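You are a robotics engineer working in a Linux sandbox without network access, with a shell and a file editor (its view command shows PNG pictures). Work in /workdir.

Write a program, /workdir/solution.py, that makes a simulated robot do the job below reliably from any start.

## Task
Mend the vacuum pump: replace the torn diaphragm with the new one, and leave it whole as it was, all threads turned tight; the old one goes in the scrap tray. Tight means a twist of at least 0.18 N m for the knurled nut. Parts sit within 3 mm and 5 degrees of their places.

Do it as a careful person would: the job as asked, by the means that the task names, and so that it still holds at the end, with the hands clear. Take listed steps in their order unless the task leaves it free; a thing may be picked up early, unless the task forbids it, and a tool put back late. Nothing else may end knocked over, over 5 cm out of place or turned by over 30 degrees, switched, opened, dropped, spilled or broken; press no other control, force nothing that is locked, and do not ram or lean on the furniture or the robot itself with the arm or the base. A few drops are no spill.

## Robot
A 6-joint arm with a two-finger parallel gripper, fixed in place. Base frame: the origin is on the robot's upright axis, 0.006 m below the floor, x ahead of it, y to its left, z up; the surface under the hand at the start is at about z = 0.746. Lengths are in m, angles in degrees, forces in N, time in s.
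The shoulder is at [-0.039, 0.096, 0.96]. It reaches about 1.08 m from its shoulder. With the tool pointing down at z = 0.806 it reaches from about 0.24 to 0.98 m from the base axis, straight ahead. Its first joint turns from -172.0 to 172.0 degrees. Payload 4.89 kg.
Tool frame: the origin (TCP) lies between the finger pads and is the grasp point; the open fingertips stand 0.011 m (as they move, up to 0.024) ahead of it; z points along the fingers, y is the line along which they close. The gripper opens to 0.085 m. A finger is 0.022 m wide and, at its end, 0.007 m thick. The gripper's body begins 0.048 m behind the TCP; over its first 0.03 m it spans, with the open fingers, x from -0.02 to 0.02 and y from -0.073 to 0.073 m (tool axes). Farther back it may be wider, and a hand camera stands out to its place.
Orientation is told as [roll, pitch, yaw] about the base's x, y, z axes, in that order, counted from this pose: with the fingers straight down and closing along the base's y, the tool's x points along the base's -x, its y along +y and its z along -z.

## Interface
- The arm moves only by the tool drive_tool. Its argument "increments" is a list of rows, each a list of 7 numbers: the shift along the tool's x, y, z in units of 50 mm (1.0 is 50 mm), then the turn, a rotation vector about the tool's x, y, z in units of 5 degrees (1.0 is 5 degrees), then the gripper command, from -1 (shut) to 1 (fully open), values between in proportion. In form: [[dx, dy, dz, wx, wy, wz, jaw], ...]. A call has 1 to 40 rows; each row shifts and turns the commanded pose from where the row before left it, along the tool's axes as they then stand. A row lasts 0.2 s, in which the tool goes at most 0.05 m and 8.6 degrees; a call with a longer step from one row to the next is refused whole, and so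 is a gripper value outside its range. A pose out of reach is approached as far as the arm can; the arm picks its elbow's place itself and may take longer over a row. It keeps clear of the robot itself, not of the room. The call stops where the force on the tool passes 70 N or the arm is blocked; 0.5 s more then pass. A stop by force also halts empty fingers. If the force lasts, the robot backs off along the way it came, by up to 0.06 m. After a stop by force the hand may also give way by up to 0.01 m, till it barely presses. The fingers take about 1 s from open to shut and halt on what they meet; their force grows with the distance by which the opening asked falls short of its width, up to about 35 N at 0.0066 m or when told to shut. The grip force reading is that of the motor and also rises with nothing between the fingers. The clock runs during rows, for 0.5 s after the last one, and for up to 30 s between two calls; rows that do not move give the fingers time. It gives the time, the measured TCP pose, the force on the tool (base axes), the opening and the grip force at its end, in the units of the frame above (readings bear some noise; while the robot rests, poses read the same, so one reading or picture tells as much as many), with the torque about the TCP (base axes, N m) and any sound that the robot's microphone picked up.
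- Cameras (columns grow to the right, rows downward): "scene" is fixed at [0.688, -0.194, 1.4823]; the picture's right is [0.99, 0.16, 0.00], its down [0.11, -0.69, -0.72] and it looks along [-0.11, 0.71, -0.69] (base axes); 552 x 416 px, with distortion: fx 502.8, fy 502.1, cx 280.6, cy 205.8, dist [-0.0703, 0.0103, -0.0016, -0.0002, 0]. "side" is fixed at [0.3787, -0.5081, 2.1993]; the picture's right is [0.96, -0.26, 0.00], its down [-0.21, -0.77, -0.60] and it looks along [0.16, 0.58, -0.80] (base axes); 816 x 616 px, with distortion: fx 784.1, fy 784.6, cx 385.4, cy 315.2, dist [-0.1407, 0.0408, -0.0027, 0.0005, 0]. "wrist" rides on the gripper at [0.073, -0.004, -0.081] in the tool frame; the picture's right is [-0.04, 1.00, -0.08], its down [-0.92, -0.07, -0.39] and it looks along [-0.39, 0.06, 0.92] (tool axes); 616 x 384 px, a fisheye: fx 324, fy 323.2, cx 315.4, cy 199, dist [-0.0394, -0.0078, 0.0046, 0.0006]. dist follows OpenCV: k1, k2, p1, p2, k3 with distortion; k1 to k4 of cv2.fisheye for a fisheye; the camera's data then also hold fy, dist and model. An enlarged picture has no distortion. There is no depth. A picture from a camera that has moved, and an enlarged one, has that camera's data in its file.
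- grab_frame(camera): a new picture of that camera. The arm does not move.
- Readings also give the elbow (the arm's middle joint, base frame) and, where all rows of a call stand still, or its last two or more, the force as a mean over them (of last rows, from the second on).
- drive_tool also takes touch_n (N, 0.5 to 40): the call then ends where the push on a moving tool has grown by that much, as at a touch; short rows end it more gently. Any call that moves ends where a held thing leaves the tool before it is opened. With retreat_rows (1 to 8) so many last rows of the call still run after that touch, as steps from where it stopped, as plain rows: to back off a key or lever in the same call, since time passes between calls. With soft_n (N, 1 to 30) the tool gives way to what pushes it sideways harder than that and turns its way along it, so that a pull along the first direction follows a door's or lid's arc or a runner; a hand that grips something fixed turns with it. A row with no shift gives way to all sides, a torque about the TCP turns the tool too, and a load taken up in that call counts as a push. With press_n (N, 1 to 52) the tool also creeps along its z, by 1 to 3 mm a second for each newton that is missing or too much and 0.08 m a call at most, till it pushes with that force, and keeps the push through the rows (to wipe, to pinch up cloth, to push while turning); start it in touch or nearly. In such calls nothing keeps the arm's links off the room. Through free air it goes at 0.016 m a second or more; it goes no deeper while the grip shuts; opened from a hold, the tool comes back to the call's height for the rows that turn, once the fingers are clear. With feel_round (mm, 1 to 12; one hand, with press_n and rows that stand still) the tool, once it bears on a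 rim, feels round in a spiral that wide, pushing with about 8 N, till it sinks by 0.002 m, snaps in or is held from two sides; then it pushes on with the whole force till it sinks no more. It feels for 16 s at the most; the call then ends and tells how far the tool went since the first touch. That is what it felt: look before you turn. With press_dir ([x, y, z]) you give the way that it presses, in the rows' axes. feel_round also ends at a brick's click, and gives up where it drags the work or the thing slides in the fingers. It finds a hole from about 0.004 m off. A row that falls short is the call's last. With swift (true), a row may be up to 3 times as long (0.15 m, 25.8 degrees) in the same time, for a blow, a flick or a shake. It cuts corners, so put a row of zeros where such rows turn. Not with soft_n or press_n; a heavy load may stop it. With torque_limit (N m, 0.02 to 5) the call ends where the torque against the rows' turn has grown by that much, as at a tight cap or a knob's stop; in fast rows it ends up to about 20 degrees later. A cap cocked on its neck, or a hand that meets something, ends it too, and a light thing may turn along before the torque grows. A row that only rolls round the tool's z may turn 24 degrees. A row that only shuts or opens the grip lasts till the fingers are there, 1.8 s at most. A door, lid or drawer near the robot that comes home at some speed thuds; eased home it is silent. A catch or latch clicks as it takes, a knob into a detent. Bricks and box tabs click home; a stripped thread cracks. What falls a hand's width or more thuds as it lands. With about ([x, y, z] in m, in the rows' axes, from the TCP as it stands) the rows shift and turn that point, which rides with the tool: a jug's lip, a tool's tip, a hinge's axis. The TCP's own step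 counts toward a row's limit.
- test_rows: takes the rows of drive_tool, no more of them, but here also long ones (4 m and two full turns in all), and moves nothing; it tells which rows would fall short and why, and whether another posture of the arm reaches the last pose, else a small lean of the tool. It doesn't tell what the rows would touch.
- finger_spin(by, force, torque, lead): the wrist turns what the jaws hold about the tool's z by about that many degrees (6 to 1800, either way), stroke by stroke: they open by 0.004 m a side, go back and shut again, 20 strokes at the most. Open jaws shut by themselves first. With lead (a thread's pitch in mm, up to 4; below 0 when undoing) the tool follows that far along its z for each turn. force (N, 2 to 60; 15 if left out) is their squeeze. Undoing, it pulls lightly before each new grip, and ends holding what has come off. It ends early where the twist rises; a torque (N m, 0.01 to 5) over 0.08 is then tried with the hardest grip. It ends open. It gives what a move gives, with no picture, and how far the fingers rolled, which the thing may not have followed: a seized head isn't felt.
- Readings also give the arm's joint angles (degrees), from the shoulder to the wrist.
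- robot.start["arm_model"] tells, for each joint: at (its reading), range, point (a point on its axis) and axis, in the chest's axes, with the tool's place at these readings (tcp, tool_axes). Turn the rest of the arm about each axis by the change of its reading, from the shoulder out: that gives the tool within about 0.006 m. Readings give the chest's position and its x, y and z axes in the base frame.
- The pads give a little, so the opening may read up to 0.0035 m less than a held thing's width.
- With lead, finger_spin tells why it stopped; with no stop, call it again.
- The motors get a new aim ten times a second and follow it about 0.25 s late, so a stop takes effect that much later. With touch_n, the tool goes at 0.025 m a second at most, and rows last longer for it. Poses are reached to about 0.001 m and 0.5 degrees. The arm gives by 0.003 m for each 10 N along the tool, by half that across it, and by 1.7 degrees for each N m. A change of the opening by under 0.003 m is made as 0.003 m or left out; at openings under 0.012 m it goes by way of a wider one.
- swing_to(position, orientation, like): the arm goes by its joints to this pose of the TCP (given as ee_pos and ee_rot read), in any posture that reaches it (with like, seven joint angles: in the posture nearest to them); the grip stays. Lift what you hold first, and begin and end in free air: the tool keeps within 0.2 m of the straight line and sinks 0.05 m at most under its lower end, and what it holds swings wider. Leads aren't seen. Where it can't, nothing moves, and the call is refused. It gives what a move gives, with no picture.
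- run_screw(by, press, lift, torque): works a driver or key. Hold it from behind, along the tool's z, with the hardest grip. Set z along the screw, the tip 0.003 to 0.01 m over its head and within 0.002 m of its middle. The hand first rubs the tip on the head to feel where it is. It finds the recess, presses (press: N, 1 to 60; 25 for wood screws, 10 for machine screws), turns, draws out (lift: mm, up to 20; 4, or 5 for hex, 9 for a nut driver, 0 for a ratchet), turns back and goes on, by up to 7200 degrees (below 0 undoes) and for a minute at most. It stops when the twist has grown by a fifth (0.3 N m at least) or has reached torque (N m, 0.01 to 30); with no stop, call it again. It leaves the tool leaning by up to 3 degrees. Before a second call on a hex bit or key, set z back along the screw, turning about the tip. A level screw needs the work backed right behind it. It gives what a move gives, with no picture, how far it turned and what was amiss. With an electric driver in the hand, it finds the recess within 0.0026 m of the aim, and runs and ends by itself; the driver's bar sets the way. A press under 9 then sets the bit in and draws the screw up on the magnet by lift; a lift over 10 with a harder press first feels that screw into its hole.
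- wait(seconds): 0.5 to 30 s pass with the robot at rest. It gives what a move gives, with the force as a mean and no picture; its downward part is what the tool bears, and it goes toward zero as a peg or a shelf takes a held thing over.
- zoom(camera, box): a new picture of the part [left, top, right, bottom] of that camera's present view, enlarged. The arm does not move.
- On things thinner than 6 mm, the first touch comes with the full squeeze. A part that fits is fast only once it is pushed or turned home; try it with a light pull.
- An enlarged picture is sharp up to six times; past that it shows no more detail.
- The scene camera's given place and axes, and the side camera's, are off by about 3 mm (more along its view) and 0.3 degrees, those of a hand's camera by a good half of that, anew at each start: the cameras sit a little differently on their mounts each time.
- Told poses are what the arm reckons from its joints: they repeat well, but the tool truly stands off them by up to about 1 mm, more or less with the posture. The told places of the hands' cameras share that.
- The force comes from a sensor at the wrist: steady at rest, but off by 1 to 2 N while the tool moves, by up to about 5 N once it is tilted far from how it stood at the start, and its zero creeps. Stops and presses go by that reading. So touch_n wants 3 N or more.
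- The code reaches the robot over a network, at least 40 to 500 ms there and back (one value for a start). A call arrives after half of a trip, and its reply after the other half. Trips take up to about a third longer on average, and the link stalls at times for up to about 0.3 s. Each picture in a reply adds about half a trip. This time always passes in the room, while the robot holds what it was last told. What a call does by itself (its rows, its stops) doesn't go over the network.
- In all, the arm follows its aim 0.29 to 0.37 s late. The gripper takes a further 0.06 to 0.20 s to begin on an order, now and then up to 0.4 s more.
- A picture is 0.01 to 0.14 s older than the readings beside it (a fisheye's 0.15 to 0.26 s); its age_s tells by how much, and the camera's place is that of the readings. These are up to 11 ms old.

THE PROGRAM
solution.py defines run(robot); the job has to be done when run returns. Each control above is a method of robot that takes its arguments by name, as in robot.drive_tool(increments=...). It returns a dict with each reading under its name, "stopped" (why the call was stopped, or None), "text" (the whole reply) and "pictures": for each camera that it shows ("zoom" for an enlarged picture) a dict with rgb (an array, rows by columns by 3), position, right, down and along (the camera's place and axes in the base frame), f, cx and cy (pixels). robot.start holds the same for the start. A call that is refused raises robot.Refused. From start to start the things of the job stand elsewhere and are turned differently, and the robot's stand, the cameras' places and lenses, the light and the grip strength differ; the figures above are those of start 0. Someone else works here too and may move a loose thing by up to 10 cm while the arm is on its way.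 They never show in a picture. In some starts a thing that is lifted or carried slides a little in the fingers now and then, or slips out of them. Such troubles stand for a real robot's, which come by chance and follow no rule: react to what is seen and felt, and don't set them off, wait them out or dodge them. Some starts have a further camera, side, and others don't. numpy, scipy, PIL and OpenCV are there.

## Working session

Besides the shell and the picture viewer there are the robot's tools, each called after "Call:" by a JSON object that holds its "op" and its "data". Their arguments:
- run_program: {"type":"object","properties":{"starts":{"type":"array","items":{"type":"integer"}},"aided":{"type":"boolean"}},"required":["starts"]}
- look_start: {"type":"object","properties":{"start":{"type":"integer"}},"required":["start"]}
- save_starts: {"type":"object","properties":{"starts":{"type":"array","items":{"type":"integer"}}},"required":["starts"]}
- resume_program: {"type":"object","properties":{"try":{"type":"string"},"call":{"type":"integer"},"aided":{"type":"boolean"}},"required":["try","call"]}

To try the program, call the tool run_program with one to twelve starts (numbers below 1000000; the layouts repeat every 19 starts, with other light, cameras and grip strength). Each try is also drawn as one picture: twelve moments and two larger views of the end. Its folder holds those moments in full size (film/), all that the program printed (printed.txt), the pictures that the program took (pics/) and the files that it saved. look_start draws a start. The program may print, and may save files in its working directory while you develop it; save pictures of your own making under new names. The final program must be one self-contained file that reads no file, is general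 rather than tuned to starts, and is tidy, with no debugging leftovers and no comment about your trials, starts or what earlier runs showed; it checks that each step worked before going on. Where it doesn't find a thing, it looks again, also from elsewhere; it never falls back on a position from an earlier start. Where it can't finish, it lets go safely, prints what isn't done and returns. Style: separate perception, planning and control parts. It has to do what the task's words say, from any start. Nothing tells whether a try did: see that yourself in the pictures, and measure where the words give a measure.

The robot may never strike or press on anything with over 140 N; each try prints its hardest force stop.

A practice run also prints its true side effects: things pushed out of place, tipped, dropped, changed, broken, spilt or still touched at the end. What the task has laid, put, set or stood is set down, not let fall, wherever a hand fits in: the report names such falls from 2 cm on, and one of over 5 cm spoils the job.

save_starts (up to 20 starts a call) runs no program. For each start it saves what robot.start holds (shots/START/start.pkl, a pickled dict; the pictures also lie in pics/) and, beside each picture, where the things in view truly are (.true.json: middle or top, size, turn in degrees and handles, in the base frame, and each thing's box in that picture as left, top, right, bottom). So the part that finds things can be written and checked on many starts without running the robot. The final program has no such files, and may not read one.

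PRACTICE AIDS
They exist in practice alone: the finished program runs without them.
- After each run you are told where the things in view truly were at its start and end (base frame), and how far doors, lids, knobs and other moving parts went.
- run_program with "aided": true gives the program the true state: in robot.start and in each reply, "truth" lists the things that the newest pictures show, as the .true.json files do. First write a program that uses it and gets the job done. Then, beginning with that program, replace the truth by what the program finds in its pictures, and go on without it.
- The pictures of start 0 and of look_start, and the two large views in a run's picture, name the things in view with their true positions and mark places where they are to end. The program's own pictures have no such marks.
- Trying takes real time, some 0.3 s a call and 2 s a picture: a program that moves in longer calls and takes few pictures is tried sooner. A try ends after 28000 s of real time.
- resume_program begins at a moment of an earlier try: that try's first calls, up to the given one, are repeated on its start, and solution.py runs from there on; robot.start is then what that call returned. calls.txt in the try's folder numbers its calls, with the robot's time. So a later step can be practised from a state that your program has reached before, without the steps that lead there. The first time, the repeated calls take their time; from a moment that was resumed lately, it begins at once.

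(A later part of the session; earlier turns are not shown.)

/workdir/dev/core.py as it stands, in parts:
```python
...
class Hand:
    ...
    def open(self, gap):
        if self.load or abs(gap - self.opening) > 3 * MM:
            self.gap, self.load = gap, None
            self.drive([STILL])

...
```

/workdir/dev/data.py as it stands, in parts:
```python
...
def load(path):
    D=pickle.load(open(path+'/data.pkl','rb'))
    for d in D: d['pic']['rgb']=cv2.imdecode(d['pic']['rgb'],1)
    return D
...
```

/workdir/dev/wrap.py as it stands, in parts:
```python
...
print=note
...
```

```bash
cd /workdir && cat build.sh dev/wrap.py dev/ed.py dev/data.py; ls runs dev
```

```text
#!/bin/bash
# build.sh [dev [extra.py...]]
cd /workdir; cat src/[1-7]_*.py > dev/core.py
if [ "$1" = dev ]; then shift; cat dev/core.py dev/wrap.py "$@" > solution.py; else cp dev/core.py solution.py; fi
python -c "import ast;ast.parse(open('solution.py').read())"; python -m pyflakes dev/core.py 2>/dev/null; wc -l solution.py


# ---------------- dev wrapper
import pickle, time as _time, traceback, builtins
_notes=[]
def note(*a):
    s=' '.join(map(str,a)); _notes.append(s); builtins.print('!!',s)
print=note
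def log(*a): builtins.print(*a)
def r1(v,k=1): return np.round(np.asarray(v,float),k).tolist()
class Tap:
    def __init__(s,robot,replay=()):
        s.r=robot; s.Refused=robot.Refused; s.replay=list(replay); s.rec=[]; s.truth=[]; s.n=0
        s.start=s.unpack(s.replay.pop(0)[2]) if s.replay else robot.start
        s.keep('start',{},s.start); s.clock=0; s.hook=None
    def unpack(s,o):
        o=dict(o); o['pictures']={k:dict(p,rgb=cv2.imdecode(p['rgb'],1)) for k,p in o.get('pictures',{}).items()}; return o
    def keep(s,name,k,o):
        o=dict(o); o['pictures']={c:dict(p,rgb=cv2.imencode('.png',p['rgb'])[1]) for c,p in o.get('pictures',{}).items()}
        s.rec.append((name,k,o))
    def __getattr__(s,name):
        def call(**k):
            s.n+=1
            if s.replay:
                n,_,o=s.replay.pop(0); assert n==name,(n,name,s.n); o=s.unpack(o)
            else: o=getattr(s.r,name)(**k)
            s.keep(name,k,o)
            if o.get('truth') is not None: s.truth=o['truth']
            if 'ee_pos' in o:
                s.clock=o['clock']
                skip=('chest','elbow','joint','clock','ee_','force','torque','opening','grip_force','mean force')
                log('  %d'%s.n,name[:6],len(k.get('increments',())),*['%s=%s'%(a[:6],b) for a,b in k.items() if a!='increments'],'t',o['clock'],*o['ee_pos'],'R',*o['ee_rot'],'F',*o['force'],'Tz',o['torque'][2],'op',o['opening'],o['grip_force'],'j6',o['joint angles'][-1],' ; '.join(l for l in o['text'].split('\n') if not l.startswith(skip)).replace('the force on the tool changed by as much as was asked; the commanded pose now lies on the row\'s line, as far along as the tool got','TOUCH')[:260])
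            else: log('  %d'%s.n,name,*k.values())
            return o
        return call
_tap=None
def _true(body):
    key={id(NUT):'nut',id(HEAD):'head',id(DIAPHRAGM):'diaph'}[id(body.shape)]
    c=body.at(8,0,12) if body.shape is HEAD else body.at(0,0,11 if body.shape is NUT else 10)
    T=[t for t in _tap.truth if key in t['name'] and 'centre' in t]
    if not T: return ''
    t=min(T,key=lambda t:length(np.array(t['centre'])-c))
    return 'err %s true tilt %s'%(r1((c-t['centre'])*1000),t.get('tilt'))
def _spy(owner,name,after):
    get=(lambda n:owner[n]) if isinstance(owner,dict) else (lambda n:getattr(owner,n))
    f=get(name)
    def g(*a,**k):
        t=_time.process_time(); r=f(*a,**k); log('#',name,'%.1fs'%(_time.process_time()-t),*after(r,*a,**k)); return r
    if isinstance(owner,dict): owner[name]=g
    else: setattr(owner,name,g)
_last={}
_fe=fit_edges
def fit_edges(*a,**k):
    r=_fe(*a,**k); _last['sup']=r[1].support; _last['n']=_last.get('n',0)+1; return r
def _sup():
    n=_last.get('n'); _last['n']=0; return 'sup %s fits %s'%(r1(_last.get('sup',0),2),n)
G=globals()
_spy(G,'pump_candidates',lambda r,*a:[])
_spy(G,'confirm_pump',lambda r,*a:[_sup()])
_spy(G,'gauge_pump',lambda r,*a:[r1(r[0].position,4),r1(r[0].yaw),r1(r[0].scale*1000,3),r1(r[1].position*1000),r1(turn_vector(r[1].axes),2),_sup()])
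_spy(PartFinder,'around',lambda r,*a:[(m,r1(s,2),r1(b.middle,3),r1(b.tilt,0)) for m,b,s in r[:3]])
_spy(PartFinder,'near',lambda r,s,g:[s.part.name,r.merit,r1(r.support,2)])
_spy(G,'fit_load',lambda r,v,tool,load:[_sup()]+(['shift',r1((r.position-load.position)*1000),'at',r1(r.position*1000),'axis',r1(np.degrees(r.pose.axes[:2,2])),_true(r.moved(tool@r.pose))] if r else ['NONE']))
_spy(Eyes,'raise_camera',lambda r,s,d:[r1(d*1000)])
_spy(Repair,'inspect',lambda r,s,p,g:[p.name]+([r1(r.position,4),'moved',r1((r.position-g.position)*1000),'home',r1(p.home.pose.local(r.position)*1000),'tilt',r1(r.tilt),_true(r)] if r else ['NONE']))
_spy(Repair,'lower',lambda r,*a:['short',r1(r*1000)])
_spy(Repair,'survey',lambda r,s:[r1(s.bench.tray.position,3),r1(s.bench.new.body.position,3)])
_steps=Repair.steps
def _st(s):
    for n,f in _steps(s):
        def g(n=n,f=f): log('=====',n,'call',_tap.n,'t',_tap.clock); return f()
        yield n,g
Repair.steps=_st
_run=run
REPLAY=None
def run(robot):
    global _tap
    _tap=Tap(robot,pickle.load(open(REPLAY[0],'rb'))[:REPLAY[1]+1] if REPLAY else ())
    try: _run(_tap)
    except Exception: note(traceback.format_exc()[-900:])
    pickle.dump(_tap.rec,open('rec.pkl','wb'))
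    log(' '*3000); log('t',_tap.clock,'calls',_tap.n,' | '.join(_notes)[-1500:])
def edit(path,*pairs):
    path='/workdir/'+path; s=open(path).read()
    for a,b in pairs:
        assert s.count(a)==1,(path,s.count(a),a)
        s=s.replace(a,b)
    open(path,'w').write(s)
def between(path,a,b,new):
    path='/workdir/'+path; s=open(path).read(); i=s.index(a); j=s.index(b,i+1) if b else len(s)
    open(path,'w').write(s[:i]+new+s[j:])
import pickle,glob,cv2,numpy as np,re
def load(path):
    D=pickle.load(open(path+'/data.pkl','rb'))
    for d in D: d['pic']['rgb']=cv2.imdecode(d['pic']['rgb'],1)
    return D
def runs(pat): return sorted(glob.glob('runs/'+pat),key=lambda p:int(re.findall(r'\d+',p)[-1]))
def tag(D,t): return [d for d in D if d['tag']==t]
def tile(ims,cols,h,out='dev/t.png',labels=None):
    o=[]
    for k,im in enumerate(ims):
        if im.ndim==2: im=np.dstack([im]*3)
        im=np.ascontiguousarray(np.clip(im,0,255).astype(np.uint8)[:,:,::-1]); s=h/im.shape[0]
        im=cv2.resize(im,(int(round(im.shape[1]*s)),h),interpolation=cv2.INTER_AREA if s<1 else cv2.INTER_CUBIC)
        if labels: cv2.putText(im,str(labels[k]),(3,14),0,0.5,(0,255,255),1)
        o.append(im)
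    w=max(i.shape[1] for i in o); o=[np.pad(i,((0,0),(0,w-i.shape[1]),(0,0))) for i in o]
    while len(o)%cols: o.append(o[0]*0)
    cv2.imwrite(out,np.vstack([np.hstack(o[i:i+cols]) for i in range(0,len(o),cols)]))
def overlay(view,bodies,others=(),gamma=0.7):
    im=(255*(view.rgb/255.)**gamma).astype(np.uint8).copy()
    if view.hand:
        m=(view.hand_cover<5).astype(np.uint8); cs,_=cv2.findContours(m,cv2.RETR_LIST,cv2.CHAIN_APPROX_NONE); cv2.drawContours(im,cs,-1,(255,0,255),1)
    for b in bodies:
        p,_=view.visible_edges(b,[o for o in list(bodies)+list(others) if o is not b]); w=b.pose.apply(b.scale*p)
        if len(w)==0: continue
        for u in view.project(w)[view.sees(w)]: cv2.circle(im,(int(round(u[0]*16)),int(round(u[1]*16))),10,(0,255,0),-1,cv2.LINE_AA,4)
    return im
def thing(d,name): return [t for t in d['truth'] if t['name']==name]
dev:
base.py
core.py
d3.py
data.py
dims.py
dims2.py
e1.py
ed.py
f1.py
f2.py
f3.py
f4.py
f5.py
lay.py
m_scene0.png
m_scene1.png
m_wrist0.png
m_wrist1.png
mont.py
r1.py
t.png
t2.png
tile.py
wrap.py
x_short.py

runs:
002_start0
003_start0
004_start0
005_start0
006_start0
007_start0
008_start1
008_start2
008_start3
008_start4
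009_start10
009_start11
009_start12
009_start13
009_start14
009_start15
009_start16
009_start5
009_start6
009_start7
009_start8
009_start9
012_start1
012_start7
013_start1
013_start10
013_start11
013_start12
013_start14
013_start16
013_start17
013_start3
013_start5
013_start7
013_start8
013_start9
```

```bash
cd /workdir && grep -v '^  ' runs/013_start9/printed.txt | cut -c1-220 | sed -n 1,200p | awk '/screwing the first/{f=1} f' | head -90
```

```text
===== screwing the first nut on call 259 t 931.6
# near 0.3s hose-side nut 282.0 0.94
# inspect 0.7s hose-side nut [0.6178, 0.17, 0.7307] moved [0.1, 0.1, -0.5] home [-19.0, -136.2, -88.0] tilt 0.0 err [-0.2, 1.0, -1.4] true tilt 0
!! hose-side nut: the fingers did not close on it; trying again
# near 0.3s hose-side nut -292.0 0.04
# around 4.2s (253.0, 0.79, [0.668, 0.155, 0.744], 180.0)
# inspect 4.9s hose-side nut [0.6683, 0.1548, 0.7559] moved [50.5, -15.2, 25.1] home [24.0, -105.6, -62.8] tilt 180.0 err [-0.7, -0.2, 0.0] true tilt 180
# lower 0.0s short 0.8
# around 5.6s (290.0, 0.79, [0.576, 0.109, 0.743], 180.0)
# near 0.3s hose-side nut 296.0 0.82
# around 4.3s (298.0, 0.83, [0.577, 0.109, 0.742], 180.0)
# inspect 5.2s hose-side nut [0.5767, 0.1086, 0.7543] moved [0.4, -0.1, -0.8] home [4.2, -206.3, -64.4] tilt 180.0 
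!! hose-side nut: the fingers met something on their way down; trying again
# near 0.3s hose-side nut 279.0 0.81
# inspect 0.9s hose-side nut [0.5765, 0.1085, 0.7553] moved [-0.2, -0.1, 1.1] home [4.1, -206.5, -63.4] tilt 180.0 
!! hose-side nut: the fingers met something on their way down; trying again
# near 0.3s hose-side nut 286.0 0.81
# inspect 1.0s hose-side nut [0.5764, 0.1086, 0.7557] moved [-0.1, 0.1, 0.3] home [4.0, -206.5, -63.0] tilt 180.0 
!! hose-side nut: the fingers met something on their way down; trying again
# near 0.3s hose-side nut 306.0 0.83
# inspect 1.0s hose-side nut [0.5767, 0.1087, 0.7547] moved [0.3, 0.1, -1.0] home [4.1, -206.2, -64.0] tilt 180.0 
!! hose-side nut: the fingers met something on their way down; trying again
# near 0.3s hose-side nut 310.0 0.84
# inspect 1.0s hose-side nut [0.5765, 0.1086, 0.7553] moved [-0.2, -0.1, 0.5] home [4.1, -206.4, -63.4] tilt 180.0 
!! hose-side nut: the fingers met something on their way down; trying again
# near 0.3s hose-side nut 290.0 0.82
# inspect 1.0s hose-side nut [0.5767, 0.1087, 0.7548] moved [0.2, 0.0, -0.5] home [4.2, -206.2, -63.9] tilt 180.0 
!! hose-side nut: the fingers met something on their way down; trying again
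# near 0.3s hose-side nut 292.0 0.82
# inspect 0.9s hose-side nut [0.5766, 0.1087, 0.7541] moved [-0.1, 0.1, -0.7] home [4.0, -206.3, -64.6] tilt 180.0 
!! hose-side nut: the fingers met something on their way down; trying again
# near 0.3s hose-side nut 300.0 0.83
# inspect 0.9s hose-side nut [0.5765, 0.1086, 0.7548] moved [-0.2, -0.1, 0.7] home [4.0, -206.5, -63.9] tilt 180.0 
!! hose-side nut: the fingers met something on their way down; trying again
!! Stopped: the hose-side nut did not get to its place. Not done: screwing the first nut on; screwing the second nut on; checking that both nuts are tight.
t 1257.0 calls 430 motor-side nut: it slipped out of the fingers; trying again | hose-side nut: the fingers did not close on it; trying again | hose-side nut: the fingers met something on their way down; trying again | h
```

```bash
cd /workdir && for s in 9 11 14; do echo == $s; grep -n -E '^(=====|!!)' runs/013_start$s/printed.txt | cut -c1-160; done
```

```text
== 9
1:===== finding the pump call 0 t 0
26:===== finding the scrap tray and the new diaphragm call 19 t 50.6
30:===== taking the first nut off call 21 t 54.1
59:!! motor-side nut: it slipped out of the fingers; trying again
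77:===== taking the second nut off call 60 t 334.1
124:===== taking the pump head off call 101 t 613.3
162:===== putting the torn diaphragm in the scrap tray call 132 t 665.0
200:===== seating the new diaphragm call 164 t 725.1
249:===== putting the pump head back call 204 t 788.2
316:===== screwing the first nut on call 259 t 931.6
335:!! hose-side nut: the fingers did not close on it; trying again
393:!! hose-side nut: the fingers met something on their way down; trying again
410:!! hose-side nut: the fingers met something on their way down; trying again
427:!! hose-side nut: the fingers met something on their way down; trying again
444:!! hose-side nut: the fingers met something on their way down; trying again
462:!! hose-side nut: the fingers met something on their way down; trying again
480:!! hose-side nut: the fingers met something on their way down; trying again
497:!! hose-side nut: the fingers met something on their way down; trying again
518:!! hose-side nut: the fingers met something on their way down; trying again
520:!! Stopped: the hose-side nut did not get to its place. Not done: screwing the first nut on; screwing the second nut on; checking that both nuts are tight.
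== 11
1:===== finding the pump call 0 t 0
26:===== finding the scrap tray and the new diaphragm call 19 t 45.8
31:===== taking the first nut off call 22 t 50.8
55:!! motor-side nut: it slipped out of the fingers; trying again
73:===== taking the second nut off call 56 t 289.8
118:===== taking the pump head off call 95 t 569.6
155:===== putting the torn diaphragm in the scrap tray call 126 t 623.2
196:===== seating the new diaphragm call 161 t 681.7
236:===== putting the pump head back call 194 t 736.0
252:!! pump head: it slipped out of the fingers; trying again
422:===== screwing the first nut on call 348 t 1235.6
472:===== screwing the second nut on call 391 t 1474.4
522:!! motor-side nut: the fingers met something on their way down; trying again
543:!! motor-side nut: the fingers met something on their way down; trying again
561:!! motor-side nut: the fingers met something on their way down; trying again
580:!! motor-side nut: the fingers met something on their way down; trying again
600:!! motor-side nut: the fingers met something on their way down; trying again
621:!! motor-side nut: the fingers met something on their way down; trying again
642:!! motor-side nut: the fingers met something on their way down; trying again
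661:!! motor-side nut: the fingers met something on their way down; trying again
678:!! motor-side nut: the fingers met something on their way down; trying again
680:!! Stopped: the motor-side nut did not get to its place. Not done: screwing the second nut on; checking that both nuts are tight.
== 14
1:===== finding the pump call 0 t 0
23:===== finding the scrap tray and the new diaphragm call 16 t 49.0
28:===== taking the first nut off call 19 t 54.0
57:!! motor-side nut: it slipped out of the fingers; trying again
75:===== taking the second nut off call 58 t 300.1
111:===== taking the pump head off call 88 t 521.9
129:!! pump head: it slipped out of the fingers; trying again
177:===== putting the torn diaphragm in the scrap tray call 143 t 675.0
211:===== seating the new diaphragm call 171 t 723.8
228:!! new diaphragm: it slipped out of the fingers; trying again
285:!! new diaphragm: it slipped out of the fingers; trying again
335:===== putting the pump head back call 272 t 996.4
372:===== screwing the first nut on call 302 t 1046.9
414:===== screwing the second nut on call 337 t 1257.4
424:!! motor-side nut: the arm was stopped (stopped in row 3: the force on the tool passed its limit at 96 N (the readings are from after the stop); the command
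437:!! motor-side nut: the arm was stopped (stopped in row 4: the force on the tool passed its limit at 88 N (the readings are from after the stop); the command
450:!! motor-side nut: the arm was stopped (stopped in row 3: the force on the tool passed its limit at 103 N (the readings are from after the stop); the comman
463:!! motor-side nut: the arm was stopped (stopped in row 3: the force on the tool passed its limit at 99 N (the readings are from after the stop); the command
476:!! motor-side nut: the arm was stopped (stopped in row 3: the force on the tool passed its limit at 85 N (the readings are from after the stop); the command
489:!! motor-side nut: the arm was stopped (stopped in row 4: the force on the tool passed its limit at 90 N (the readings are from after the stop); the command
502:!! motor-side nut: the arm was stopped (stopped in row 4: the force on the tool passed its limit at 84 N (the readings are from after the stop); the command
515:!! motor-side nut: the arm was stopped (stopped in row 3: the force on the tool passed its limit at 98 N (the readings are from after the stop); the command
528:!! motor-side nut: the arm was stopped (stopped in row 4: the force on the tool passed its limit at 90 N (the readings are from after the stop); the command
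541:!! motor-side nut: the arm was stopped (stopped in row 4: the force on the tool passed its limit at 85 N (the readings are from after the stop); the command
543:!! Stopped: the motor-side nut did not get to its place. Not done: screwing the second nut on; checking that both nuts are tight.
```

```bash
cd /workdir && sed -n '45,76p;316,393p' runs/013_start9/printed.txt | cut -c1-200
```

```text
  34 drive_ 3 t 71.1 0.6847 0.2913 0.8818 R -0.2 0.0 30.0 F 0.2 0.5 0.4 Tz 0.02 op 0.0429 0.1 j6 -16.1 
  35 drive_ 8 touch_=6.0 t 73.4 0.6849 0.2911 0.8528 R -0.2 0.1 30.0 F 0.0 0.0 1.0 Tz -0.01 op 0.0429 0.1 j6 -16.1 
  36 finger 0 by=-1800 lead=-1.0 force=25 torque=1.0 t 143.6 0.6853 0.2907 0.8567 R 0.1 0.2 169.5 F 0.3 0.4 0.4 Tz -0.01 op 0.0405 0.0 j6 -155.7 fingers rolled: -860.0 ; strokes: 6
  37 finger 0 by=-1800 lead=-1.0 force=25 torque=1.0 t 208.6 0.6856 0.2904 0.8602 R -1.0 0.2 169.2 F 0.2 0.4 0.3 Tz 0.01 op 0.0405 0.1 j6 -155.8 fingers rolled: -720.0 ; strokes: 5
  38 drive_ 3 t 209.9 0.6854 0.2915 0.8606 R -0.2 0.0 169.2 F 0.1 0.3 0.1 Tz 0.0 op 0.0405 0.0 j6 -155.4 
  39 drive_ 3 t 211.2 0.6857 0.2906 0.8605 R 0.3 0.3 169.2 F 0.1 0.3 0.3 Tz 0.0 op 0.0405 0.1 j6 -155.3 
  40 drive_ 3 t 212.5 0.6845 0.2907 0.8599 R 0.1 -0.4 169.2 F 0.3 0.4 0.3 Tz 0.01 op 0.0405 0.0 j6 -155.4 
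  41 drive_ 3 t 213.8 0.6853 0.2912 0.86 R -0.2 0.0 169.2 F 0.1 0.6 0.6 Tz -0.01 op 0.0405 0.1 j6 -155.4 
  42 finger 0 by=-1800 lead=-1.0 force=25 torque=1.0 t 278.8 0.6853 0.2909 0.8621 R 0.2 -0.9 168.6 F 0.1 0.5 0.1 Tz 0.02 op 0.0405 0.0 j6 -155.0 fingers rolled: -720.0 ; strokes: 5
  43 drive_ 3 t 280.1 0.6851 0.2909 0.8621 R 0.0 0.2 168.6 F 0.5 0.5 0.1 Tz -0.01 op 0.0405 0.1 j6 -154.8 
  44 finger 0 by=-1800 lead=-1.0 force=25 torque=1.0 t 298.6 0.6854 0.2906 0.8682 R -0.1 0.1 168.4 F 0.0 0.3 -0.3 Tz -0.01 op 0.0265 35.7 j6 -154.7 fingers rolled: -180.0 ; strokes: 2 ; stopped: it ha
  45 drive_ 1 t 299.5 0.6854 0.2906 0.8681 R -0.1 0.1 168.4 F -0.1 0.4 -0.3 Tz -0.01 op 0.0265 35.6 j6 -154.7 
  46 drive_ 13 t 302.8 0.6854 0.2903 0.9075 R -0.1 0.1 168.4 F 0.2 0.2 -0.4 Tz 0.0 op 0.0265 35.7 j6 -154.7 
  47 drive_ 20 t 307.1 0.6108 0.1883 0.9025 R -0.2 -0.2 38.6 F -0.1 0.7 1.1 Tz 0.01 op 0.0 26.2 j6 -33.0 heard: thud ; stopped in row 17: the held thing left the tool; the commanded pose is now the me
!! motor-side nut: it slipped out of the fingers; trying again
  48 drive_ 1 t 308.4 0.611 0.1882 0.9027 R -0.2 -0.2 38.6 F 0.2 0.8 1.2 Tz 0.0 op 0.01 0.0 j6 -33.0 
  49 drive_ 10 t 311.1 0.6107 0.188 0.9323 R -0.2 -0.2 38.6 F -0.3 0.6 0.5 Tz -0.01 op 0.01 0.1 j6 -33.0 
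  50 drive_ 7 t 313.2 0.5934 0.2761 1.0766 R 0.3 0.1 38.0 F -0.5 0.2 0.1 Tz -0.01 op 0.01 0.1 j6 -23.7 
  51 drive_ 1 t 315.1 0.5934 0.2762 1.0766 R 0.3 0.1 38.0 F -0.2 0.2 0.2 Tz 0.0 op 0.0853 0.0 j6 -23.7 
  52 zoom wrist [119, 0, 370, 251]
  53 drive_ 7 t 317.4 0.6912 0.1491 1.0762 R -0.3 -0.2 37.6 F -0.6 0.6 0.7 Tz -0.01 op 0.0853 0.1 j6 -36.1 
  54 zoom wrist [248, 0, 500, 251]
# around 8.9s (311.0, 0.81, [0.571, 0.22, 0.743], 180.0)
  55 drive_ 8 t 329.2 0.6223 0.2501 0.9158 R 0.1 0.2 30.0 F 0.1 0.1 0.9 Tz 0.02 op 0.0853 0.1 j6 -18.6 
  56 drive_ 1 t 330.7 0.6223 0.2501 0.9159 R 0.1 0.2 30.0 F 0.0 0.0 0.8 Tz 0.03 op 0.0505 0.1 j6 -18.6 
  57 zoom wrist [250, 17, 367, 134]
  58 drive_ 4 t 332.4 0.5821 0.226 0.9014 R 0.1 0.2 30.0 F 0.4 0.5 0.6 Tz -0.01 op 0.0505 0.2 j6 -20.2 
  59 drive_ 5 t 334.1 0.5815 0.2261 0.825 R 0.1 -0.3 30.0 F -0.3 0.1 1.2 Tz 0.01 op 0.0505 0.0 j6 -20.3 
  60 zoom wrist [229, 89, 394, 254]
# near 0.3s motor-side nut 232.0 0.75
# around 3.6s (232.0, 0.75, [0.571, 0.22, 0.744], 180.0)
# inspect 4.5s motor-side nut [0.571, 0.2199, 0.7557] moved [0.0, -0.2, 0.5] home [-13.9, -133.8, -63.0] tilt 180.0 err [0.0, -0.1, -0.2] true tilt 180
===== screwing the first nut on call 259 t 931.6
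  260 drive_ 3 t 933.8 0.7154 0.2528 0.9012 R 0.3 0.1 -52.0 F -0.1 -0.2 -0.7 Tz -0.01 op 0.0764 0.1 j6 62.0 
  261 drive_ 13 t 937.1 0.6696 0.2001 0.9156 R 0.2 -0.1 30.0 F 0.9 0.6 0.1 Tz -0.01 op 0.0764 0.0 j6 -24.0 
  262 drive_ 1 t 938.6 0.6696 0.2001 0.9156 R 0.2 -0.1 30.0 F 0.9 0.4 0.2 Tz -0.03 op 0.0505 0.0 j6 -24.0 
  263 zoom wrist [250, 15, 366, 132]
  264 drive_ 4 t 940.2 0.6276 0.1759 0.9016 R -0.2 0.3 30.0 F 0.5 0.0 0.3 Tz 0.01 op 0.0505 0.0 j6 -25.7 
  265 drive_ 5 t 941.9 0.6289 0.1762 0.8249 R -0.2 -0.1 30.0 F 0.8 0.4 0.7 Tz -0.03 op 0.0505 0.0 j6 -25.8 
  266 zoom wrist [230, 89, 394, 253]
# near 0.3s hose-side nut 282.0 0.94
# inspect 0.7s hose-side nut [0.6178, 0.17, 0.7307] moved [0.1, 0.1, -0.5] home [-19.0, -136.2, -88.0] tilt 0.0 err [-0.2, 1.0, -1.4] true tilt 0
  267 drive_ 1 t 943.8 0.6289 0.1762 0.825 R -0.2 -0.1 30.0 F 0.8 0.4 0.8 Tz -0.04 op 0.0424 0.1 j6 -25.8 
  268 drive_ 3 t 945.1 0.6176 0.1691 0.7941 R 0.3 0.0 30.0 F 0.7 0.6 0.3 Tz -0.01 op 0.0424 0.1 j6 -26.5 
  269 drive_ 3 t 946.4 0.6173 0.1701 0.794 R -0.2 0.1 30.0 F 0.4 0.4 0.5 Tz 0.0 op 0.0424 0.0 j6 -26.2 
  270 drive_ 3 t 947.7 0.6179 0.1705 0.7949 R 0.3 0.0 30.0 F 0.4 0.1 0.2 Tz 0.01 op 0.0424 0.0 j6 -26.4 
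  271 drive_ 3 t 949.0 0.6181 0.1698 0.7937 R -0.2 0.1 30.0 F 0.5 0.0 -0.2 Tz -0.02 op 0.0424 0.0 j6 -26.3 
  272 drive_ 8 touch_=6.0 t 951.4 0.6184 0.1697 0.7646 R -0.2 0.1 30.0 F 0.6 -0.2 0.4 Tz 0.0 op 0.0424 0.0 j6 -26.3 
  273 drive_ 3 t 952.7 0.6184 0.1697 0.7647 R -0.2 0.1 30.0 F 0.5 -0.2 0.3 Tz 0.0 op 0.0424 0.0 j6 -26.3 
  274 drive_ 3 t 954.0 0.6174 0.17 0.7637 R 0.2 -0.5 30.0 F 0.8 0.1 0.3 Tz 0.0 op 0.0424 0.1 j6 -26.5 
  275 drive_ 1 t 955.5 0.6174 0.17 0.7637 R 0.2 -0.5 30.0 F 0.9 0.2 0.3 Tz -0.01 op 0.0 26.3 j6 -26.5 
!! hose-side nut: the fingers did not close on it; trying again
  276 drive_ 1 t 956.6 0.6174 0.17 0.7637 R 0.2 -0.5 30.0 F 0.8 0.1 0.1 Tz -0.02 op 0.01 0.0 j6 -26.5 
  277 drive_ 10 t 959.3 0.617 0.1701 0.7928 R 0.2 -0.5 30.0 F 0.6 0.0 -0.6 Tz -0.03 op 0.01 0.1 j6 -26.5 
  278 drive_ 6 t 961.5 0.6167 0.1704 0.9023 R 0.2 -0.2 30.0 F 0.5 0.4 0.0 Tz -0.03 op 0.01 0.0 j6 -26.4 
  279 drive_ 4 t 963.0 0.6698 0.1996 0.9144 R 0.2 -0.2 30.0 F -0.5 0.0 0.0 Tz -0.01 op 0.01 0.0 j6 -24.0 
  280 drive_ 1 t 964.5 0.6698 0.1996 0.9144 R 0.2 -0.2 30.0 F -0.4 0.2 0.0 Tz 0.0 op 0.05 0.0 j6 -24.0 
  281 zoom wrist [250, 15, 367, 132]
  282 drive_ 4 t 966.2 0.6284 0.1762 0.9014 R -0.2 0.2 30.0 F 0.5 0.5 0.0 Tz 0.0 op 0.05 0.0 j6 -25.7 
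  283 drive_ 5 t 967.9 0.6285 0.1763 0.8245 R -0.2 -0.1 30.0 F 0.3 0.2 0.0 Tz 0.0 op 0.05 0.1 j6 -25.8 
  284 zoom wrist [230, 89, 394, 254]
# near 0.3s hose-side nut -292.0 0.04
# around 4.2s (253.0, 0.79, [0.668, 0.155, 0.744], 180.0)
# inspect 4.9s hose-side nut [0.6683, 0.1548, 0.7559] moved [50.5, -15.2, 25.1] home [24.0, -105.6, -62.8] tilt 180.0 err [-0.7, -0.2, 0.0] true tilt 180
  285 drive_ 1 t 974.8 0.6284 0.1763 0.8246 R -0.2 -0.1 30.0 F 0.5 0.3 0.0 Tz 0.0 op 0.0429 0.0 j6 -25.8 
  286 drive_ 5 t 976.5 0.6283 0.1752 0.9014 R -0.2 -0.1 30.0 F 0.7 0.3 -0.6 Tz -0.03 op 0.0429 0.1 j6 -25.8 
  287 drive_ 4 t 978.0 0.6686 0.1553 0.9011 R 0.3 -0.1 30.0 F 0.3 -0.1 0.2 Tz -0.02 op 0.0429 0.1 j6 -28.1 
  288 drive_ 6 t 979.9 0.6682 0.1546 0.7873 R -0.2 0.0 30.0 F 0.6 0.2 0.4 Tz 0.01 op 0.0429 0.1 j6 -28.0 
  289 drive_ 8 touch_=6.0 t 982.2 0.668 0.1545 0.7563 R -0.2 0.0 30.0 F 0.8 0.1 0.4 Tz 0.01 op 0.0429 0.2 j6 -28.0 
  290 drive_ 1 t 983.8 0.668 0.1546 0.7563 R -0.1 0.0 30.0 F 0.3 0.0 0.3 Tz -0.01 op 0.0265 35.7 j6 -28.0 
  291 drive_ 13 t 987.1 0.668 0.1544 0.7965 R -0.2 0.0 30.0 F 0.6 0.2 -0.7 Tz -0.02 op 0.0265 36.2 j6 -28.0 
  292 drive_ 5 t 988.8 0.6681 0.1546 0.9018 R -0.2 0.0 30.0 F 0.6 0.2 -0.8 Tz -0.02 op 0.0265 35.8 j6 -28.0 
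  293 drive_ 12 t 991.9 0.5756 0.1095 0.9008 R -0.3 0.4 -49.3 F 0.8 0.3 -0.3 Tz -0.01 op 0.0265 35.8 j6 46.5 
  294 drive_ 6 t 993.8 0.5756 0.1088 0.7859 R -0.4 -0.1 -49.3 F 0.2 0.3 0.1 Tz 0.02 op 0.0265 35.7 j6 46.6 
  295 drive_ 3 t 995.1 0.5765 0.1091 0.7858 R 0.1 -0.3 -49.3 F 0.4 0.3 0.1 Tz -0.01 op 0.0265 35.8 j6 46.6 
  296 drive_ 3 t 996.5 0.5748 0.1097 0.7854 R -0.4 -0.1 -49.3 F 0.8 0.3 0.1 Tz 0.02 op 0.0265 35.5 j6 46.7 
  297 drive_ 3 t 997.8 0.5748 0.1096 0.7853 R -0.3 0.3 -49.3 F 0.9 0.8 -0.1 Tz 0.01 op 0.0265 35.3 j6 46.5 
  298 drive_ 3 t 999.1 0.576 0.1089 0.7863 R -0.1 -0.1 -49.3 F 0.6 0.3 -0.1 Tz -0.01 op 0.0265 35.9 j6 46.5 
  299 drive_ 25 touch_=4.0 t 1004.2 0.5764 0.109 0.7564 R 0.0 -0.1 -49.3 F 0.3 0.4 1.2 Tz 0.0 op 0.0265 36.0 j6 46.5 stopped in row 23: TOUCH
  300 drive_ 6 touch_=4.0 t 1005.4 0.5763 0.109 0.7564 R 0.0 -0.1 -49.3 F 0.6 0.4 1.4 Tz 0.0 op 0.0265 36.0 j6 46.5 stopped in row 3: TOUCH
# lower 0.0s short 0.8
  301 drive_ 1 t 1006.7 0.5764 0.109 0.7564 R -0.1 -0.1 -49.3 F 0.4 0.4 0.9 Tz -0.01 op 0.0424 0.0 j6 46.5 
  302 drive_ 6 t 1008.6 0.5763 0.1089 0.796 R 0.0 -0.1 -49.3 F 0.4 0.5 -0.3 Tz -0.02 op 0.0424 0.1 j6 46.5 
  303 drive_ 6 t 1010.5 0.5761 0.1094 0.9019 R -0.1 -0.1 -49.3 F 0.7 0.1 -0.5 Tz -0.03 op 0.0424 0.0 j6 46.5 
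  304 drive_ 13 t 1013.9 0.5583 0.196 1.0767 R 0.2 -0.1 38.0 F 1.0 -0.2 -0.5 Tz -0.01 op 0.0424 0.1 j6 -31.1 
  305 drive_ 1 t 1015.4 0.5583 0.196 1.0767 R 0.2 -0.1 37.9 F 0.9 -0.3 -0.5 Tz -0.01 op 0.0848 0.0 j6 -31.1 
  306 zoom wrist [119, 0, 371, 251]
  307 drive_ 7 t 1017.6 0.6576 0.0705 1.0771 R -0.2 0.0 37.9 F 0.7 1.0 -0.1 Tz -0.02 op 0.0848 0.1 j6 -44.0 
  308 zoom wrist [248, 0, 499, 250]
# around 5.6s (290.0, 0.79, [0.576, 0.109, 0.743], 180.0)
  309 drive_ 8 t 1026.2 0.6284 0.139 0.9149 R -0.1 0.2 30.0 F 1.1 -0.1 0.2 Tz 0.0 op 0.0848 0.1 j6 -29.4 
  310 drive_ 1 t 1027.7 0.6284 0.1389 0.915 R -0.1 0.2 30.0 F 0.9 -0.5 0.2 Tz 0.01 op 0.05 0.1 j6 -29.4 
  311 zoom wrist [251, 16, 368, 133]
  312 drive_ 4 t 1029.4 0.586 0.1147 0.9013 R -0.1 -0.2 30.0 F 0.5 0.6 -0.4 Tz 0.0 op 0.05 0.0 j6 -32.1 
  313 drive_ 5 t 1031.1 0.587 0.1152 0.8249 R 0.0 0.0 30.0 F 0.5 0.2 0.3 Tz 0.04 op 0.05 0.2 j6 -32.1 
  314 zoom wrist [229, 90, 393, 254]
# near 0.3s hose-side nut 296.0 0.82
# around 4.3s (298.0, 0.83, [0.577, 0.109, 0.742], 180.0)
# inspect 5.2s hose-side nut [0.5767, 0.1086, 0.7543] moved [0.4, -0.1, -0.8] home [4.2, -206.3, -64.4] tilt 180.0 
  315 drive_ 1 t 1037.1 0.587 0.1152 0.825 R 0.0 0.0 30.0 F 0.6 0.3 0.3 Tz 0.03 op 0.0421 0.1 j6 -32.1 
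  316 drive_ 5 t 1038.8 0.587 0.1148 0.9014 R 0.0 0.0 30.0 F 0.4 0.4 -0.4 Tz -0.04 op 0.0421 0.0 j6 -32.1 
  317 drive_ 17 t 1042.9 0.5728 0.1157 0.9013 R -0.3 -27.8 -59.9 F 0.8 0.5 0.5 Tz -0.06 op 0.0421 0.0 j6 67.3 
  318 drive_ 6 t 1044.8 0.5717 0.1169 0.7835 R 0.1 -27.8 -60.2 F 0.6 0.2 0.8 Tz -0.05 op 0.0421 0.0 j6 67.5 
  319 drive_ 3 t 1046.2 0.5729 0.1166 0.7838 R 0.1 -28.1 -59.8 F 0.2 0.5 1.2 Tz -0.03 op 0.0421 0.1 j6 67.1 
  320 drive_ 3 t 1047.5 0.5718 0.1161 0.7825 R 0.1 -28.1 -59.8 F 0.0 0.6 0.8 Tz -0.04 op 0.0421 0.0 j6 67.1 
  321 drive_ 3 t 1048.8 0.5729 0.1166 0.7826 R 0.1 -28.1 -60.3 F 0.2 0.4 1.2 Tz -0.03 op 0.0421 0.0 j6 67.7 
  322 drive_ 3 t 1050.1 0.5719 0.1159 0.7837 R 0.1 -28.1 -60.3 F 0.4 0.1 1.0 Tz -0.02 op 0.0421 0.1 j6 67.7 
  323 drive_ 8 touch_=6.0 t 1052.5 0.5719 0.1162 0.7573 R 0.0 -28.1 -60.3 F 1.0 0.6 1.4 Tz -0.08 op 0.0421 0.0 j6 67.7 stopped in row 8: TOUCH
  324 drive_ 3 touch_=6.0 t 1053.8 0.5719 0.1161 0.7573 R 0.1 -28.1 -60.3 F 1.0 0.5 1.5 Tz -0.06 op 0.0421 0.0 j6 67.7 stopped in row 3: TOUCH
!! hose-side nut: the fingers met something on their way down; trying again
```

```bash
cd /workdir && sed -n '236,422p' runs/013_start11/printed.txt | grep -v '^  ' | cut -c1-200; echo; sed -n '50,74p;414,426p' runs/013_start14/printed.txt | cut -c1-220; cat > dev/follow.py <<'E'
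import pickle,sys,numpy as np
rec=pickle.load(open(sys.argv[1]+'/rec.pkl','rb')); key=sys.argv[2]; last={}
for i,(n,k,o) in enumerate(rec):
    T=[t for t in (o.get('truth') or []) if key in t['name']]
    s=str([(t['name'][:14],np.round(t.get('centre',[0]),3).tolist(),t.get('tilt'),t.get('turn',t.get('yaw'))) for t in T])
    if T and s!=last.get(0): print(i,n,s); last[0]=s
E
python dev/follow.py runs/013_start9 nut | sed -n '1,200p' | awk '$1>55 && $1<320' | cut -c1-170 | tail -32
```

```text
===== putting the pump head back call 194 t 736.0
# near 0.4s pump head 506.0 0.83
# inspect 0.6s pump head [0.4013, -0.0656, 0.7317] moved [0.2, -0.1, -0.2] home [-99.5, -180.9, -56.4] tilt 0.0 err [0.3, 0.5, -0.4] true tilt 0
!! pump head: it slipped out of the fingers; trying again
# around 46.1s (443.0, 0.78, [0.445, -0.077, 0.758], 90.0)
# near 0.4s pump head 434.0 0.94
# around 15.2s (434.0, 0.94, [0.445, -0.077, 0.758], 90.0)
# inspect 15.8s pump head [0.4566, -0.0736, 0.7575] moved [0.0, 0.3, -0.4] home [-84.4, -127.1, -30.6] tilt 90.0 err [-0.5, 0.3, -0.5] true tilt 90
# lower 0.0s short 0.4
# around 27.6s (595.0, 0.79, [0.401, -0.066, 0.758], 90.0)
# near 0.4s pump head 439.0 0.87
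# around 17.2s (439.0, 0.87, [0.401, -0.066, 0.757], 90.0)
# inspect 17.8s pump head [0.3893, -0.0638, 0.7574] moved [0.5, -0.1, -0.5] home [-102.9, -192.5, -30.7] tilt 90.0 err [-0.2, 0.4, -0.6] true tilt 90
# lower 0.0s short 2.4
# around 28.1s (671.0, 0.8, [0.401, -0.065, 0.777], 90.0)
# near 0.4s pump head 568.0 0.8
# around 11.2s (560.0, 0.79, [0.401, -0.065, 0.777], 90.0)
# inspect 11.8s pump head [0.3895, -0.0632, 0.7766] moved [-0.1, 0.1, -0.4] home [-103.5, -192.2, -11.5] tilt 90.0 err [-0.7, -0.2, -0.4] true tilt 90
# lower 0.0s short 0.6
# around 27.2s (615.0, 0.8, [0.402, -0.066, 0.777], 90.0)
# near 0.4s pump head 572.0 0.8
# around 13.0s (574.0, 0.8, [0.402, -0.066, 0.777], 90.0)
# inspect 13.5s pump head [0.4037, -0.054, 0.7768] moved [0.2, -0.2, -0.2] home [-110.7, -176.9, -11.3] tilt 90.0 err [-0.2, 0.2, -0.3] true tilt 90
# lower 0.0s short -0.3
# around 27.3s (474.0, 0.74, [0.401, -0.065, 0.745], 4.0)
# near 0.4s pump head 258.0 0.67
# around 15.0s (362.0, 0.73, [0.401, -0.066, 0.744], 0.0)
# inspect 15.6s pump head [0.4012, -0.0656, 0.7319] moved [-0.7, 0.5, -0.9] home [-99.5, -180.9, -56.1] tilt 0.0 err [0.5, 0.3, -0.1] true tilt 0
# fit_load 0.1s sup 0.89 fits 919 shift [0.0, -0.2, -0.2] at [-0.4, -0.3, 29.6] axis [0.3, 0.1] err [0.5, 0.3, -0.9] true tilt 0
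# lower 0.0s short -0.3
# near 0.4s pump head 349.0 0.8
# inspect 0.6s pump head [0.5936, -0.1399, 0.7877] moved [0.0, 0.3, -0.1] home [-0.6, 0.0, -0.4] tilt 0.1 err [-0.3, 0.2, -0.3] true tilt 0
===== screwing the first nut on call 348 t 1235.6

  39 drive_ 3 t 151.2 0.3687 0.6036 0.8472 R 0.1 0.1 -154.5 F 0.4 -0.2 0.3 Tz 0.01 op 0.0363 0.1 j6 -154.0 
  40 finger 0 by=-1800 lead=-1.0 force=25 torque=1.0 t 214.9 0.3687 0.6034 0.8498 R -0.4 0.0 -154.9 F 0.3 0.2 -0.1 Tz 0.0 op 0.0371 0.1 j6 -153.7 fingers rolled: -720.0 ; strokes: 5
  41 finger 0 by=-1800 lead=-1.0 force=25 torque=1.0 t 262.7 0.3692 0.604 0.8561 R -0.2 -0.3 -155.3 F -0.1 0.0 -0.4 Tz -0.01 op 0.0246 33.6 j6 -153.3 fingers rolled: -540.0 ; strokes: 4 ; stopped: it has come off its thr
  42 drive_ 1 t 263.7 0.3692 0.604 0.856 R -0.2 -0.3 -155.3 F 0.0 0.1 -0.3 Tz 0.0 op 0.0246 33.9 j6 -153.3 
  43 drive_ 13 t 267.1 0.3691 0.6037 0.8955 R -0.2 -0.3 -155.3 F 0.8 0.0 -0.4 Tz -0.01 op 0.0246 33.7 j6 -153.3 
  44 drive_ 3 t 268.7 0.3693 0.6039 0.9032 R -0.2 -0.3 -155.3 F -0.4 0.0 -0.4 Tz 0.0 op 0.0246 33.6 j6 -153.3 
  45 drive_ 19 t 272.4 0.377 0.4878 0.9032 R 0.0 -0.4 93.2 F 0.3 0.1 -0.3 Tz 0.0 op 0.0 25.5 j6 -49.6 heard: thud ; stopped in row 15: the held thing left the tool; the commanded pose is now the measured one
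!! motor-side nut: it slipped out of the fingers; trying again
  46 drive_ 1 t 273.6 0.3771 0.4877 0.9033 R 0.0 -0.4 93.1 F 0.5 0.5 -0.1 Tz 0.01 op 0.0101 0.0 j6 -49.6 
  47 drive_ 10 t 276.4 0.3769 0.4875 0.9328 R 0.0 -0.4 93.1 F 0.6 0.0 -0.8 Tz 0.0 op 0.0101 0.0 j6 -49.6 
  48 drive_ 7 t 278.6 0.3053 0.542 1.0781 R -0.2 0.0 79.6 F 0.6 0.1 -0.1 Tz -0.01 op 0.0101 0.0 j6 -26.9 
  49 drive_ 1 t 280.6 0.3054 0.5419 1.0781 R -0.2 0.0 79.6 F 1.1 0.2 -0.1 Tz -0.01 op 0.0846 0.0 j6 -26.9 
  50 zoom wrist [132, 0, 385, 253]
  51 drive_ 7 t 283.0 0.4628 0.5127 1.0778 R 0.1 0.0 79.6 F -0.1 0.4 0.1 Tz 0.0 op 0.0846 0.0 j6 -39.7 
  52 zoom wrist [258, 0, 514, 255]
# around 8.7s (297.0, 0.82, [0.418, 0.553, 0.748], 180.0)
  53 drive_ 8 t 294.9 0.4182 0.6124 0.9182 R 0.1 0.2 89.7 F 0.5 -0.2 0.4 Tz 0.0 op 0.0846 0.0 j6 -40.9 
  54 drive_ 1 t 296.5 0.4182 0.6123 0.9183 R 0.1 0.2 89.7 F 0.8 -0.5 0.0 Tz 0.0 op 0.0507 0.1 j6 -40.9 
  55 zoom wrist [261, 8, 376, 123]
  56 drive_ 4 t 298.3 0.4189 0.5649 0.9025 R -0.1 -0.3 90.2 F 0.4 0.6 0.0 Tz 0.01 op 0.0507 0.1 j6 -44.3 
  57 drive_ 5 t 300.1 0.4183 0.5647 0.8331 R 0.6 -0.3 90.0 F -0.7 -2.5 12.0 Tz 0.06 op 0.0515 2.9 j6 -44.2 
  58 zoom wrist [228, 81, 386, 240]
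# near 0.3s motor-side nut 259.0 0.79
# around 7.2s (263.0, 0.8, [0.418, 0.553, 0.747], 180.0) (63.0, 0.69, [0.394, 0.569, 0.824], 98.0)
# inspect 8.1s motor-side nut [0.4178, 0.5529, 0.7575] moved [-0.7, 0.3, -0.9] home [57.4, -41.2, -55.5] tilt 180.0 err [-0.2, 0.9, -2.4] true tilt 180
===== screwing the second nut on call 337 t 1257.4
  338 drive_ 4 t 1260.1 0.417 0.6125 0.9182 R 0.0 0.0 89.8 F 0.8 0.3 1.0 Tz -0.01 op 0.0499 0.1 j6 -41.0 
  339 zoom wrist [261, 7, 376, 122]
  340 drive_ 4 t 1262.0 0.4182 0.565 0.903 R 0.0 0.0 90.3 F 0.0 0.1 0.2 Tz 0.01 op 0.0499 0.0 j6 -44.2 
  341 drive_ 5 t 1263.8 0.418 0.5647 0.8332 R 0.8 -0.2 90.0 F -1.7 -3.7 15.0 Tz 0.11 op 0.0511 3.5 j6 -44.2 
  342 zoom wrist [229, 82, 386, 240]
# near 0.3s motor-side nut 267.0 0.8
# inspect 1.0s motor-side nut [0.4181, 0.5527, 0.7584] moved [0.3, -0.2, 0.9] home [57.7, -41.3, -54.6] tilt 180.0 err [0.1, 0.7, -1.5] true tilt 180
  343 drive_ 1 t 1267.6 0.4198 0.5651 0.8353 R -0.1 -0.4 90.0 F 0.3 -3.8 18.0 Tz 0.01 op 0.0398 2.6 j6 -44.1 
  344 drive_ 4 t 1268.8 0.4198 0.5645 0.8357 R -0.2 -2.5 90.0 F -0.5 -4.2 9.4 Tz 0.04 op 0.0371 0.4 j6 -44.6 stops so far: 1, the hardest at 96 N ; stopped in row 3: the force on the tool passed its limit at 96 N (the re
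!! motor-side nut: the arm was stopped (stopped in row 3: the force on the tool passed its limit at 96 N (the readings are from after the stop); the commanded pose is now the measured one); trying again
  345 drive_ 10 t 1271.6 0.4199 0.5661 0.8614 R -0.3 -2.1 90.1 F 0.8 0.0 -0.1 Tz 0.0 op 0.0406 0.0 j6 -44.6 stops so far: 1, the hardest at 96 N
  346 drive_ 4 t 1273.7 0.4198 0.566 0.9034 R -0.3 -2.1 90.1 F 0.4 -0.3 0.0 Tz -0.01 op 0.0406 0.0 j6 -44.6 stops so far: 1, the hardest at 96 N
75 finger_spin [('knurled nut', [0.571, 0.22, 0.744], 180, -53.0), ('knurled nut', [0.737, 0.238, 0.833], 0, 79.0)]
79 finger_spin [('knurled nut', [0.571, 0.22, 0.744], 180, -53.0), ('knurled nut', [0.737, 0.238, 0.835], 0, 82.0)]
80 finger_spin [('knurled nut', [0.571, 0.22, 0.744], 180, -53.0), ('knurled nut', [0.737, 0.238, 0.837], 0, 84.0)]
85 finger_spin [('knurled nut', [0.571, 0.22, 0.744], 180, -53.0), ('knurled nut', [0.737, 0.238, 0.843], 0, -95.0)]
87 drive_tool [('knurled nut', [0.571, 0.22, 0.744], 180, -53.0), ('knurled nut', [0.737, 0.238, 0.882], 0, -95.0)]
88 drive_tool [('knurled nut', [0.571, 0.22, 0.744], 180, -53.0), ('knurled nut', [0.618, 0.169, 0.88], 0, 137.0)]
89 drive_tool [('knurled nut', [0.571, 0.22, 0.744], 180, -53.0), ('knurled nut', [0.617, 0.169, 0.773], 0, 136.0)]
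91 drive_tool [('knurled nut', [0.571, 0.22, 0.744], 180, -53.0), ('knurled nut', [0.618, 0.169, 0.744], 0, 137.0)]
268 drive_tool [('knurled nut', [0.571, 0.22, 0.744], 180, -53.0), ('knurled nut', [0.669, 0.155, 0.744], 180, -7.0)]
291 drive_tool [('knurled nut', [0.571, 0.22, 0.744], 180, -53.0), ('knurled nut', [0.669, 0.155, 0.784], 180, -7.0)]
292 drive_tool [('knurled nut', [0.571, 0.22, 0.744], 180, -53.0), ('knurled nut', [0.669, 0.155, 0.89], 180, -6.0)]
293 drive_tool [('knurled nut', [0.571, 0.22, 0.744], 180, -53.0), ('knurled nut', [0.576, 0.109, 0.889], 179, -86.0)]
294 drive_tool [('knurled nut', [0.571, 0.22, 0.744], 180, -53.0), ('knurled nut', [0.576, 0.108, 0.774], 179, -86.0)]
295 drive_tool [('knurled nut', [0.571, 0.22, 0.744], 180, -53.0), ('knurled nut', [0.577, 0.108, 0.774], 180, -86.0)]
296 drive_tool [('knurled nut', [0.571, 0.22, 0.744], 180, -53.0), ('knurled nut', [0.575, 0.109, 0.773], 179, -86.0)]
298 drive_tool [('knurled nut', [0.571, 0.22, 0.744], 180, -53.0), ('knurled nut', [0.576, 0.108, 0.774], 180, -86.0)]
299 drive_tool [('knurled nut', [0.571, 0.22, 0.744], 180, -53.0), ('knurled nut', [0.577, 0.108, 0.744], 180, -86.0)]
```

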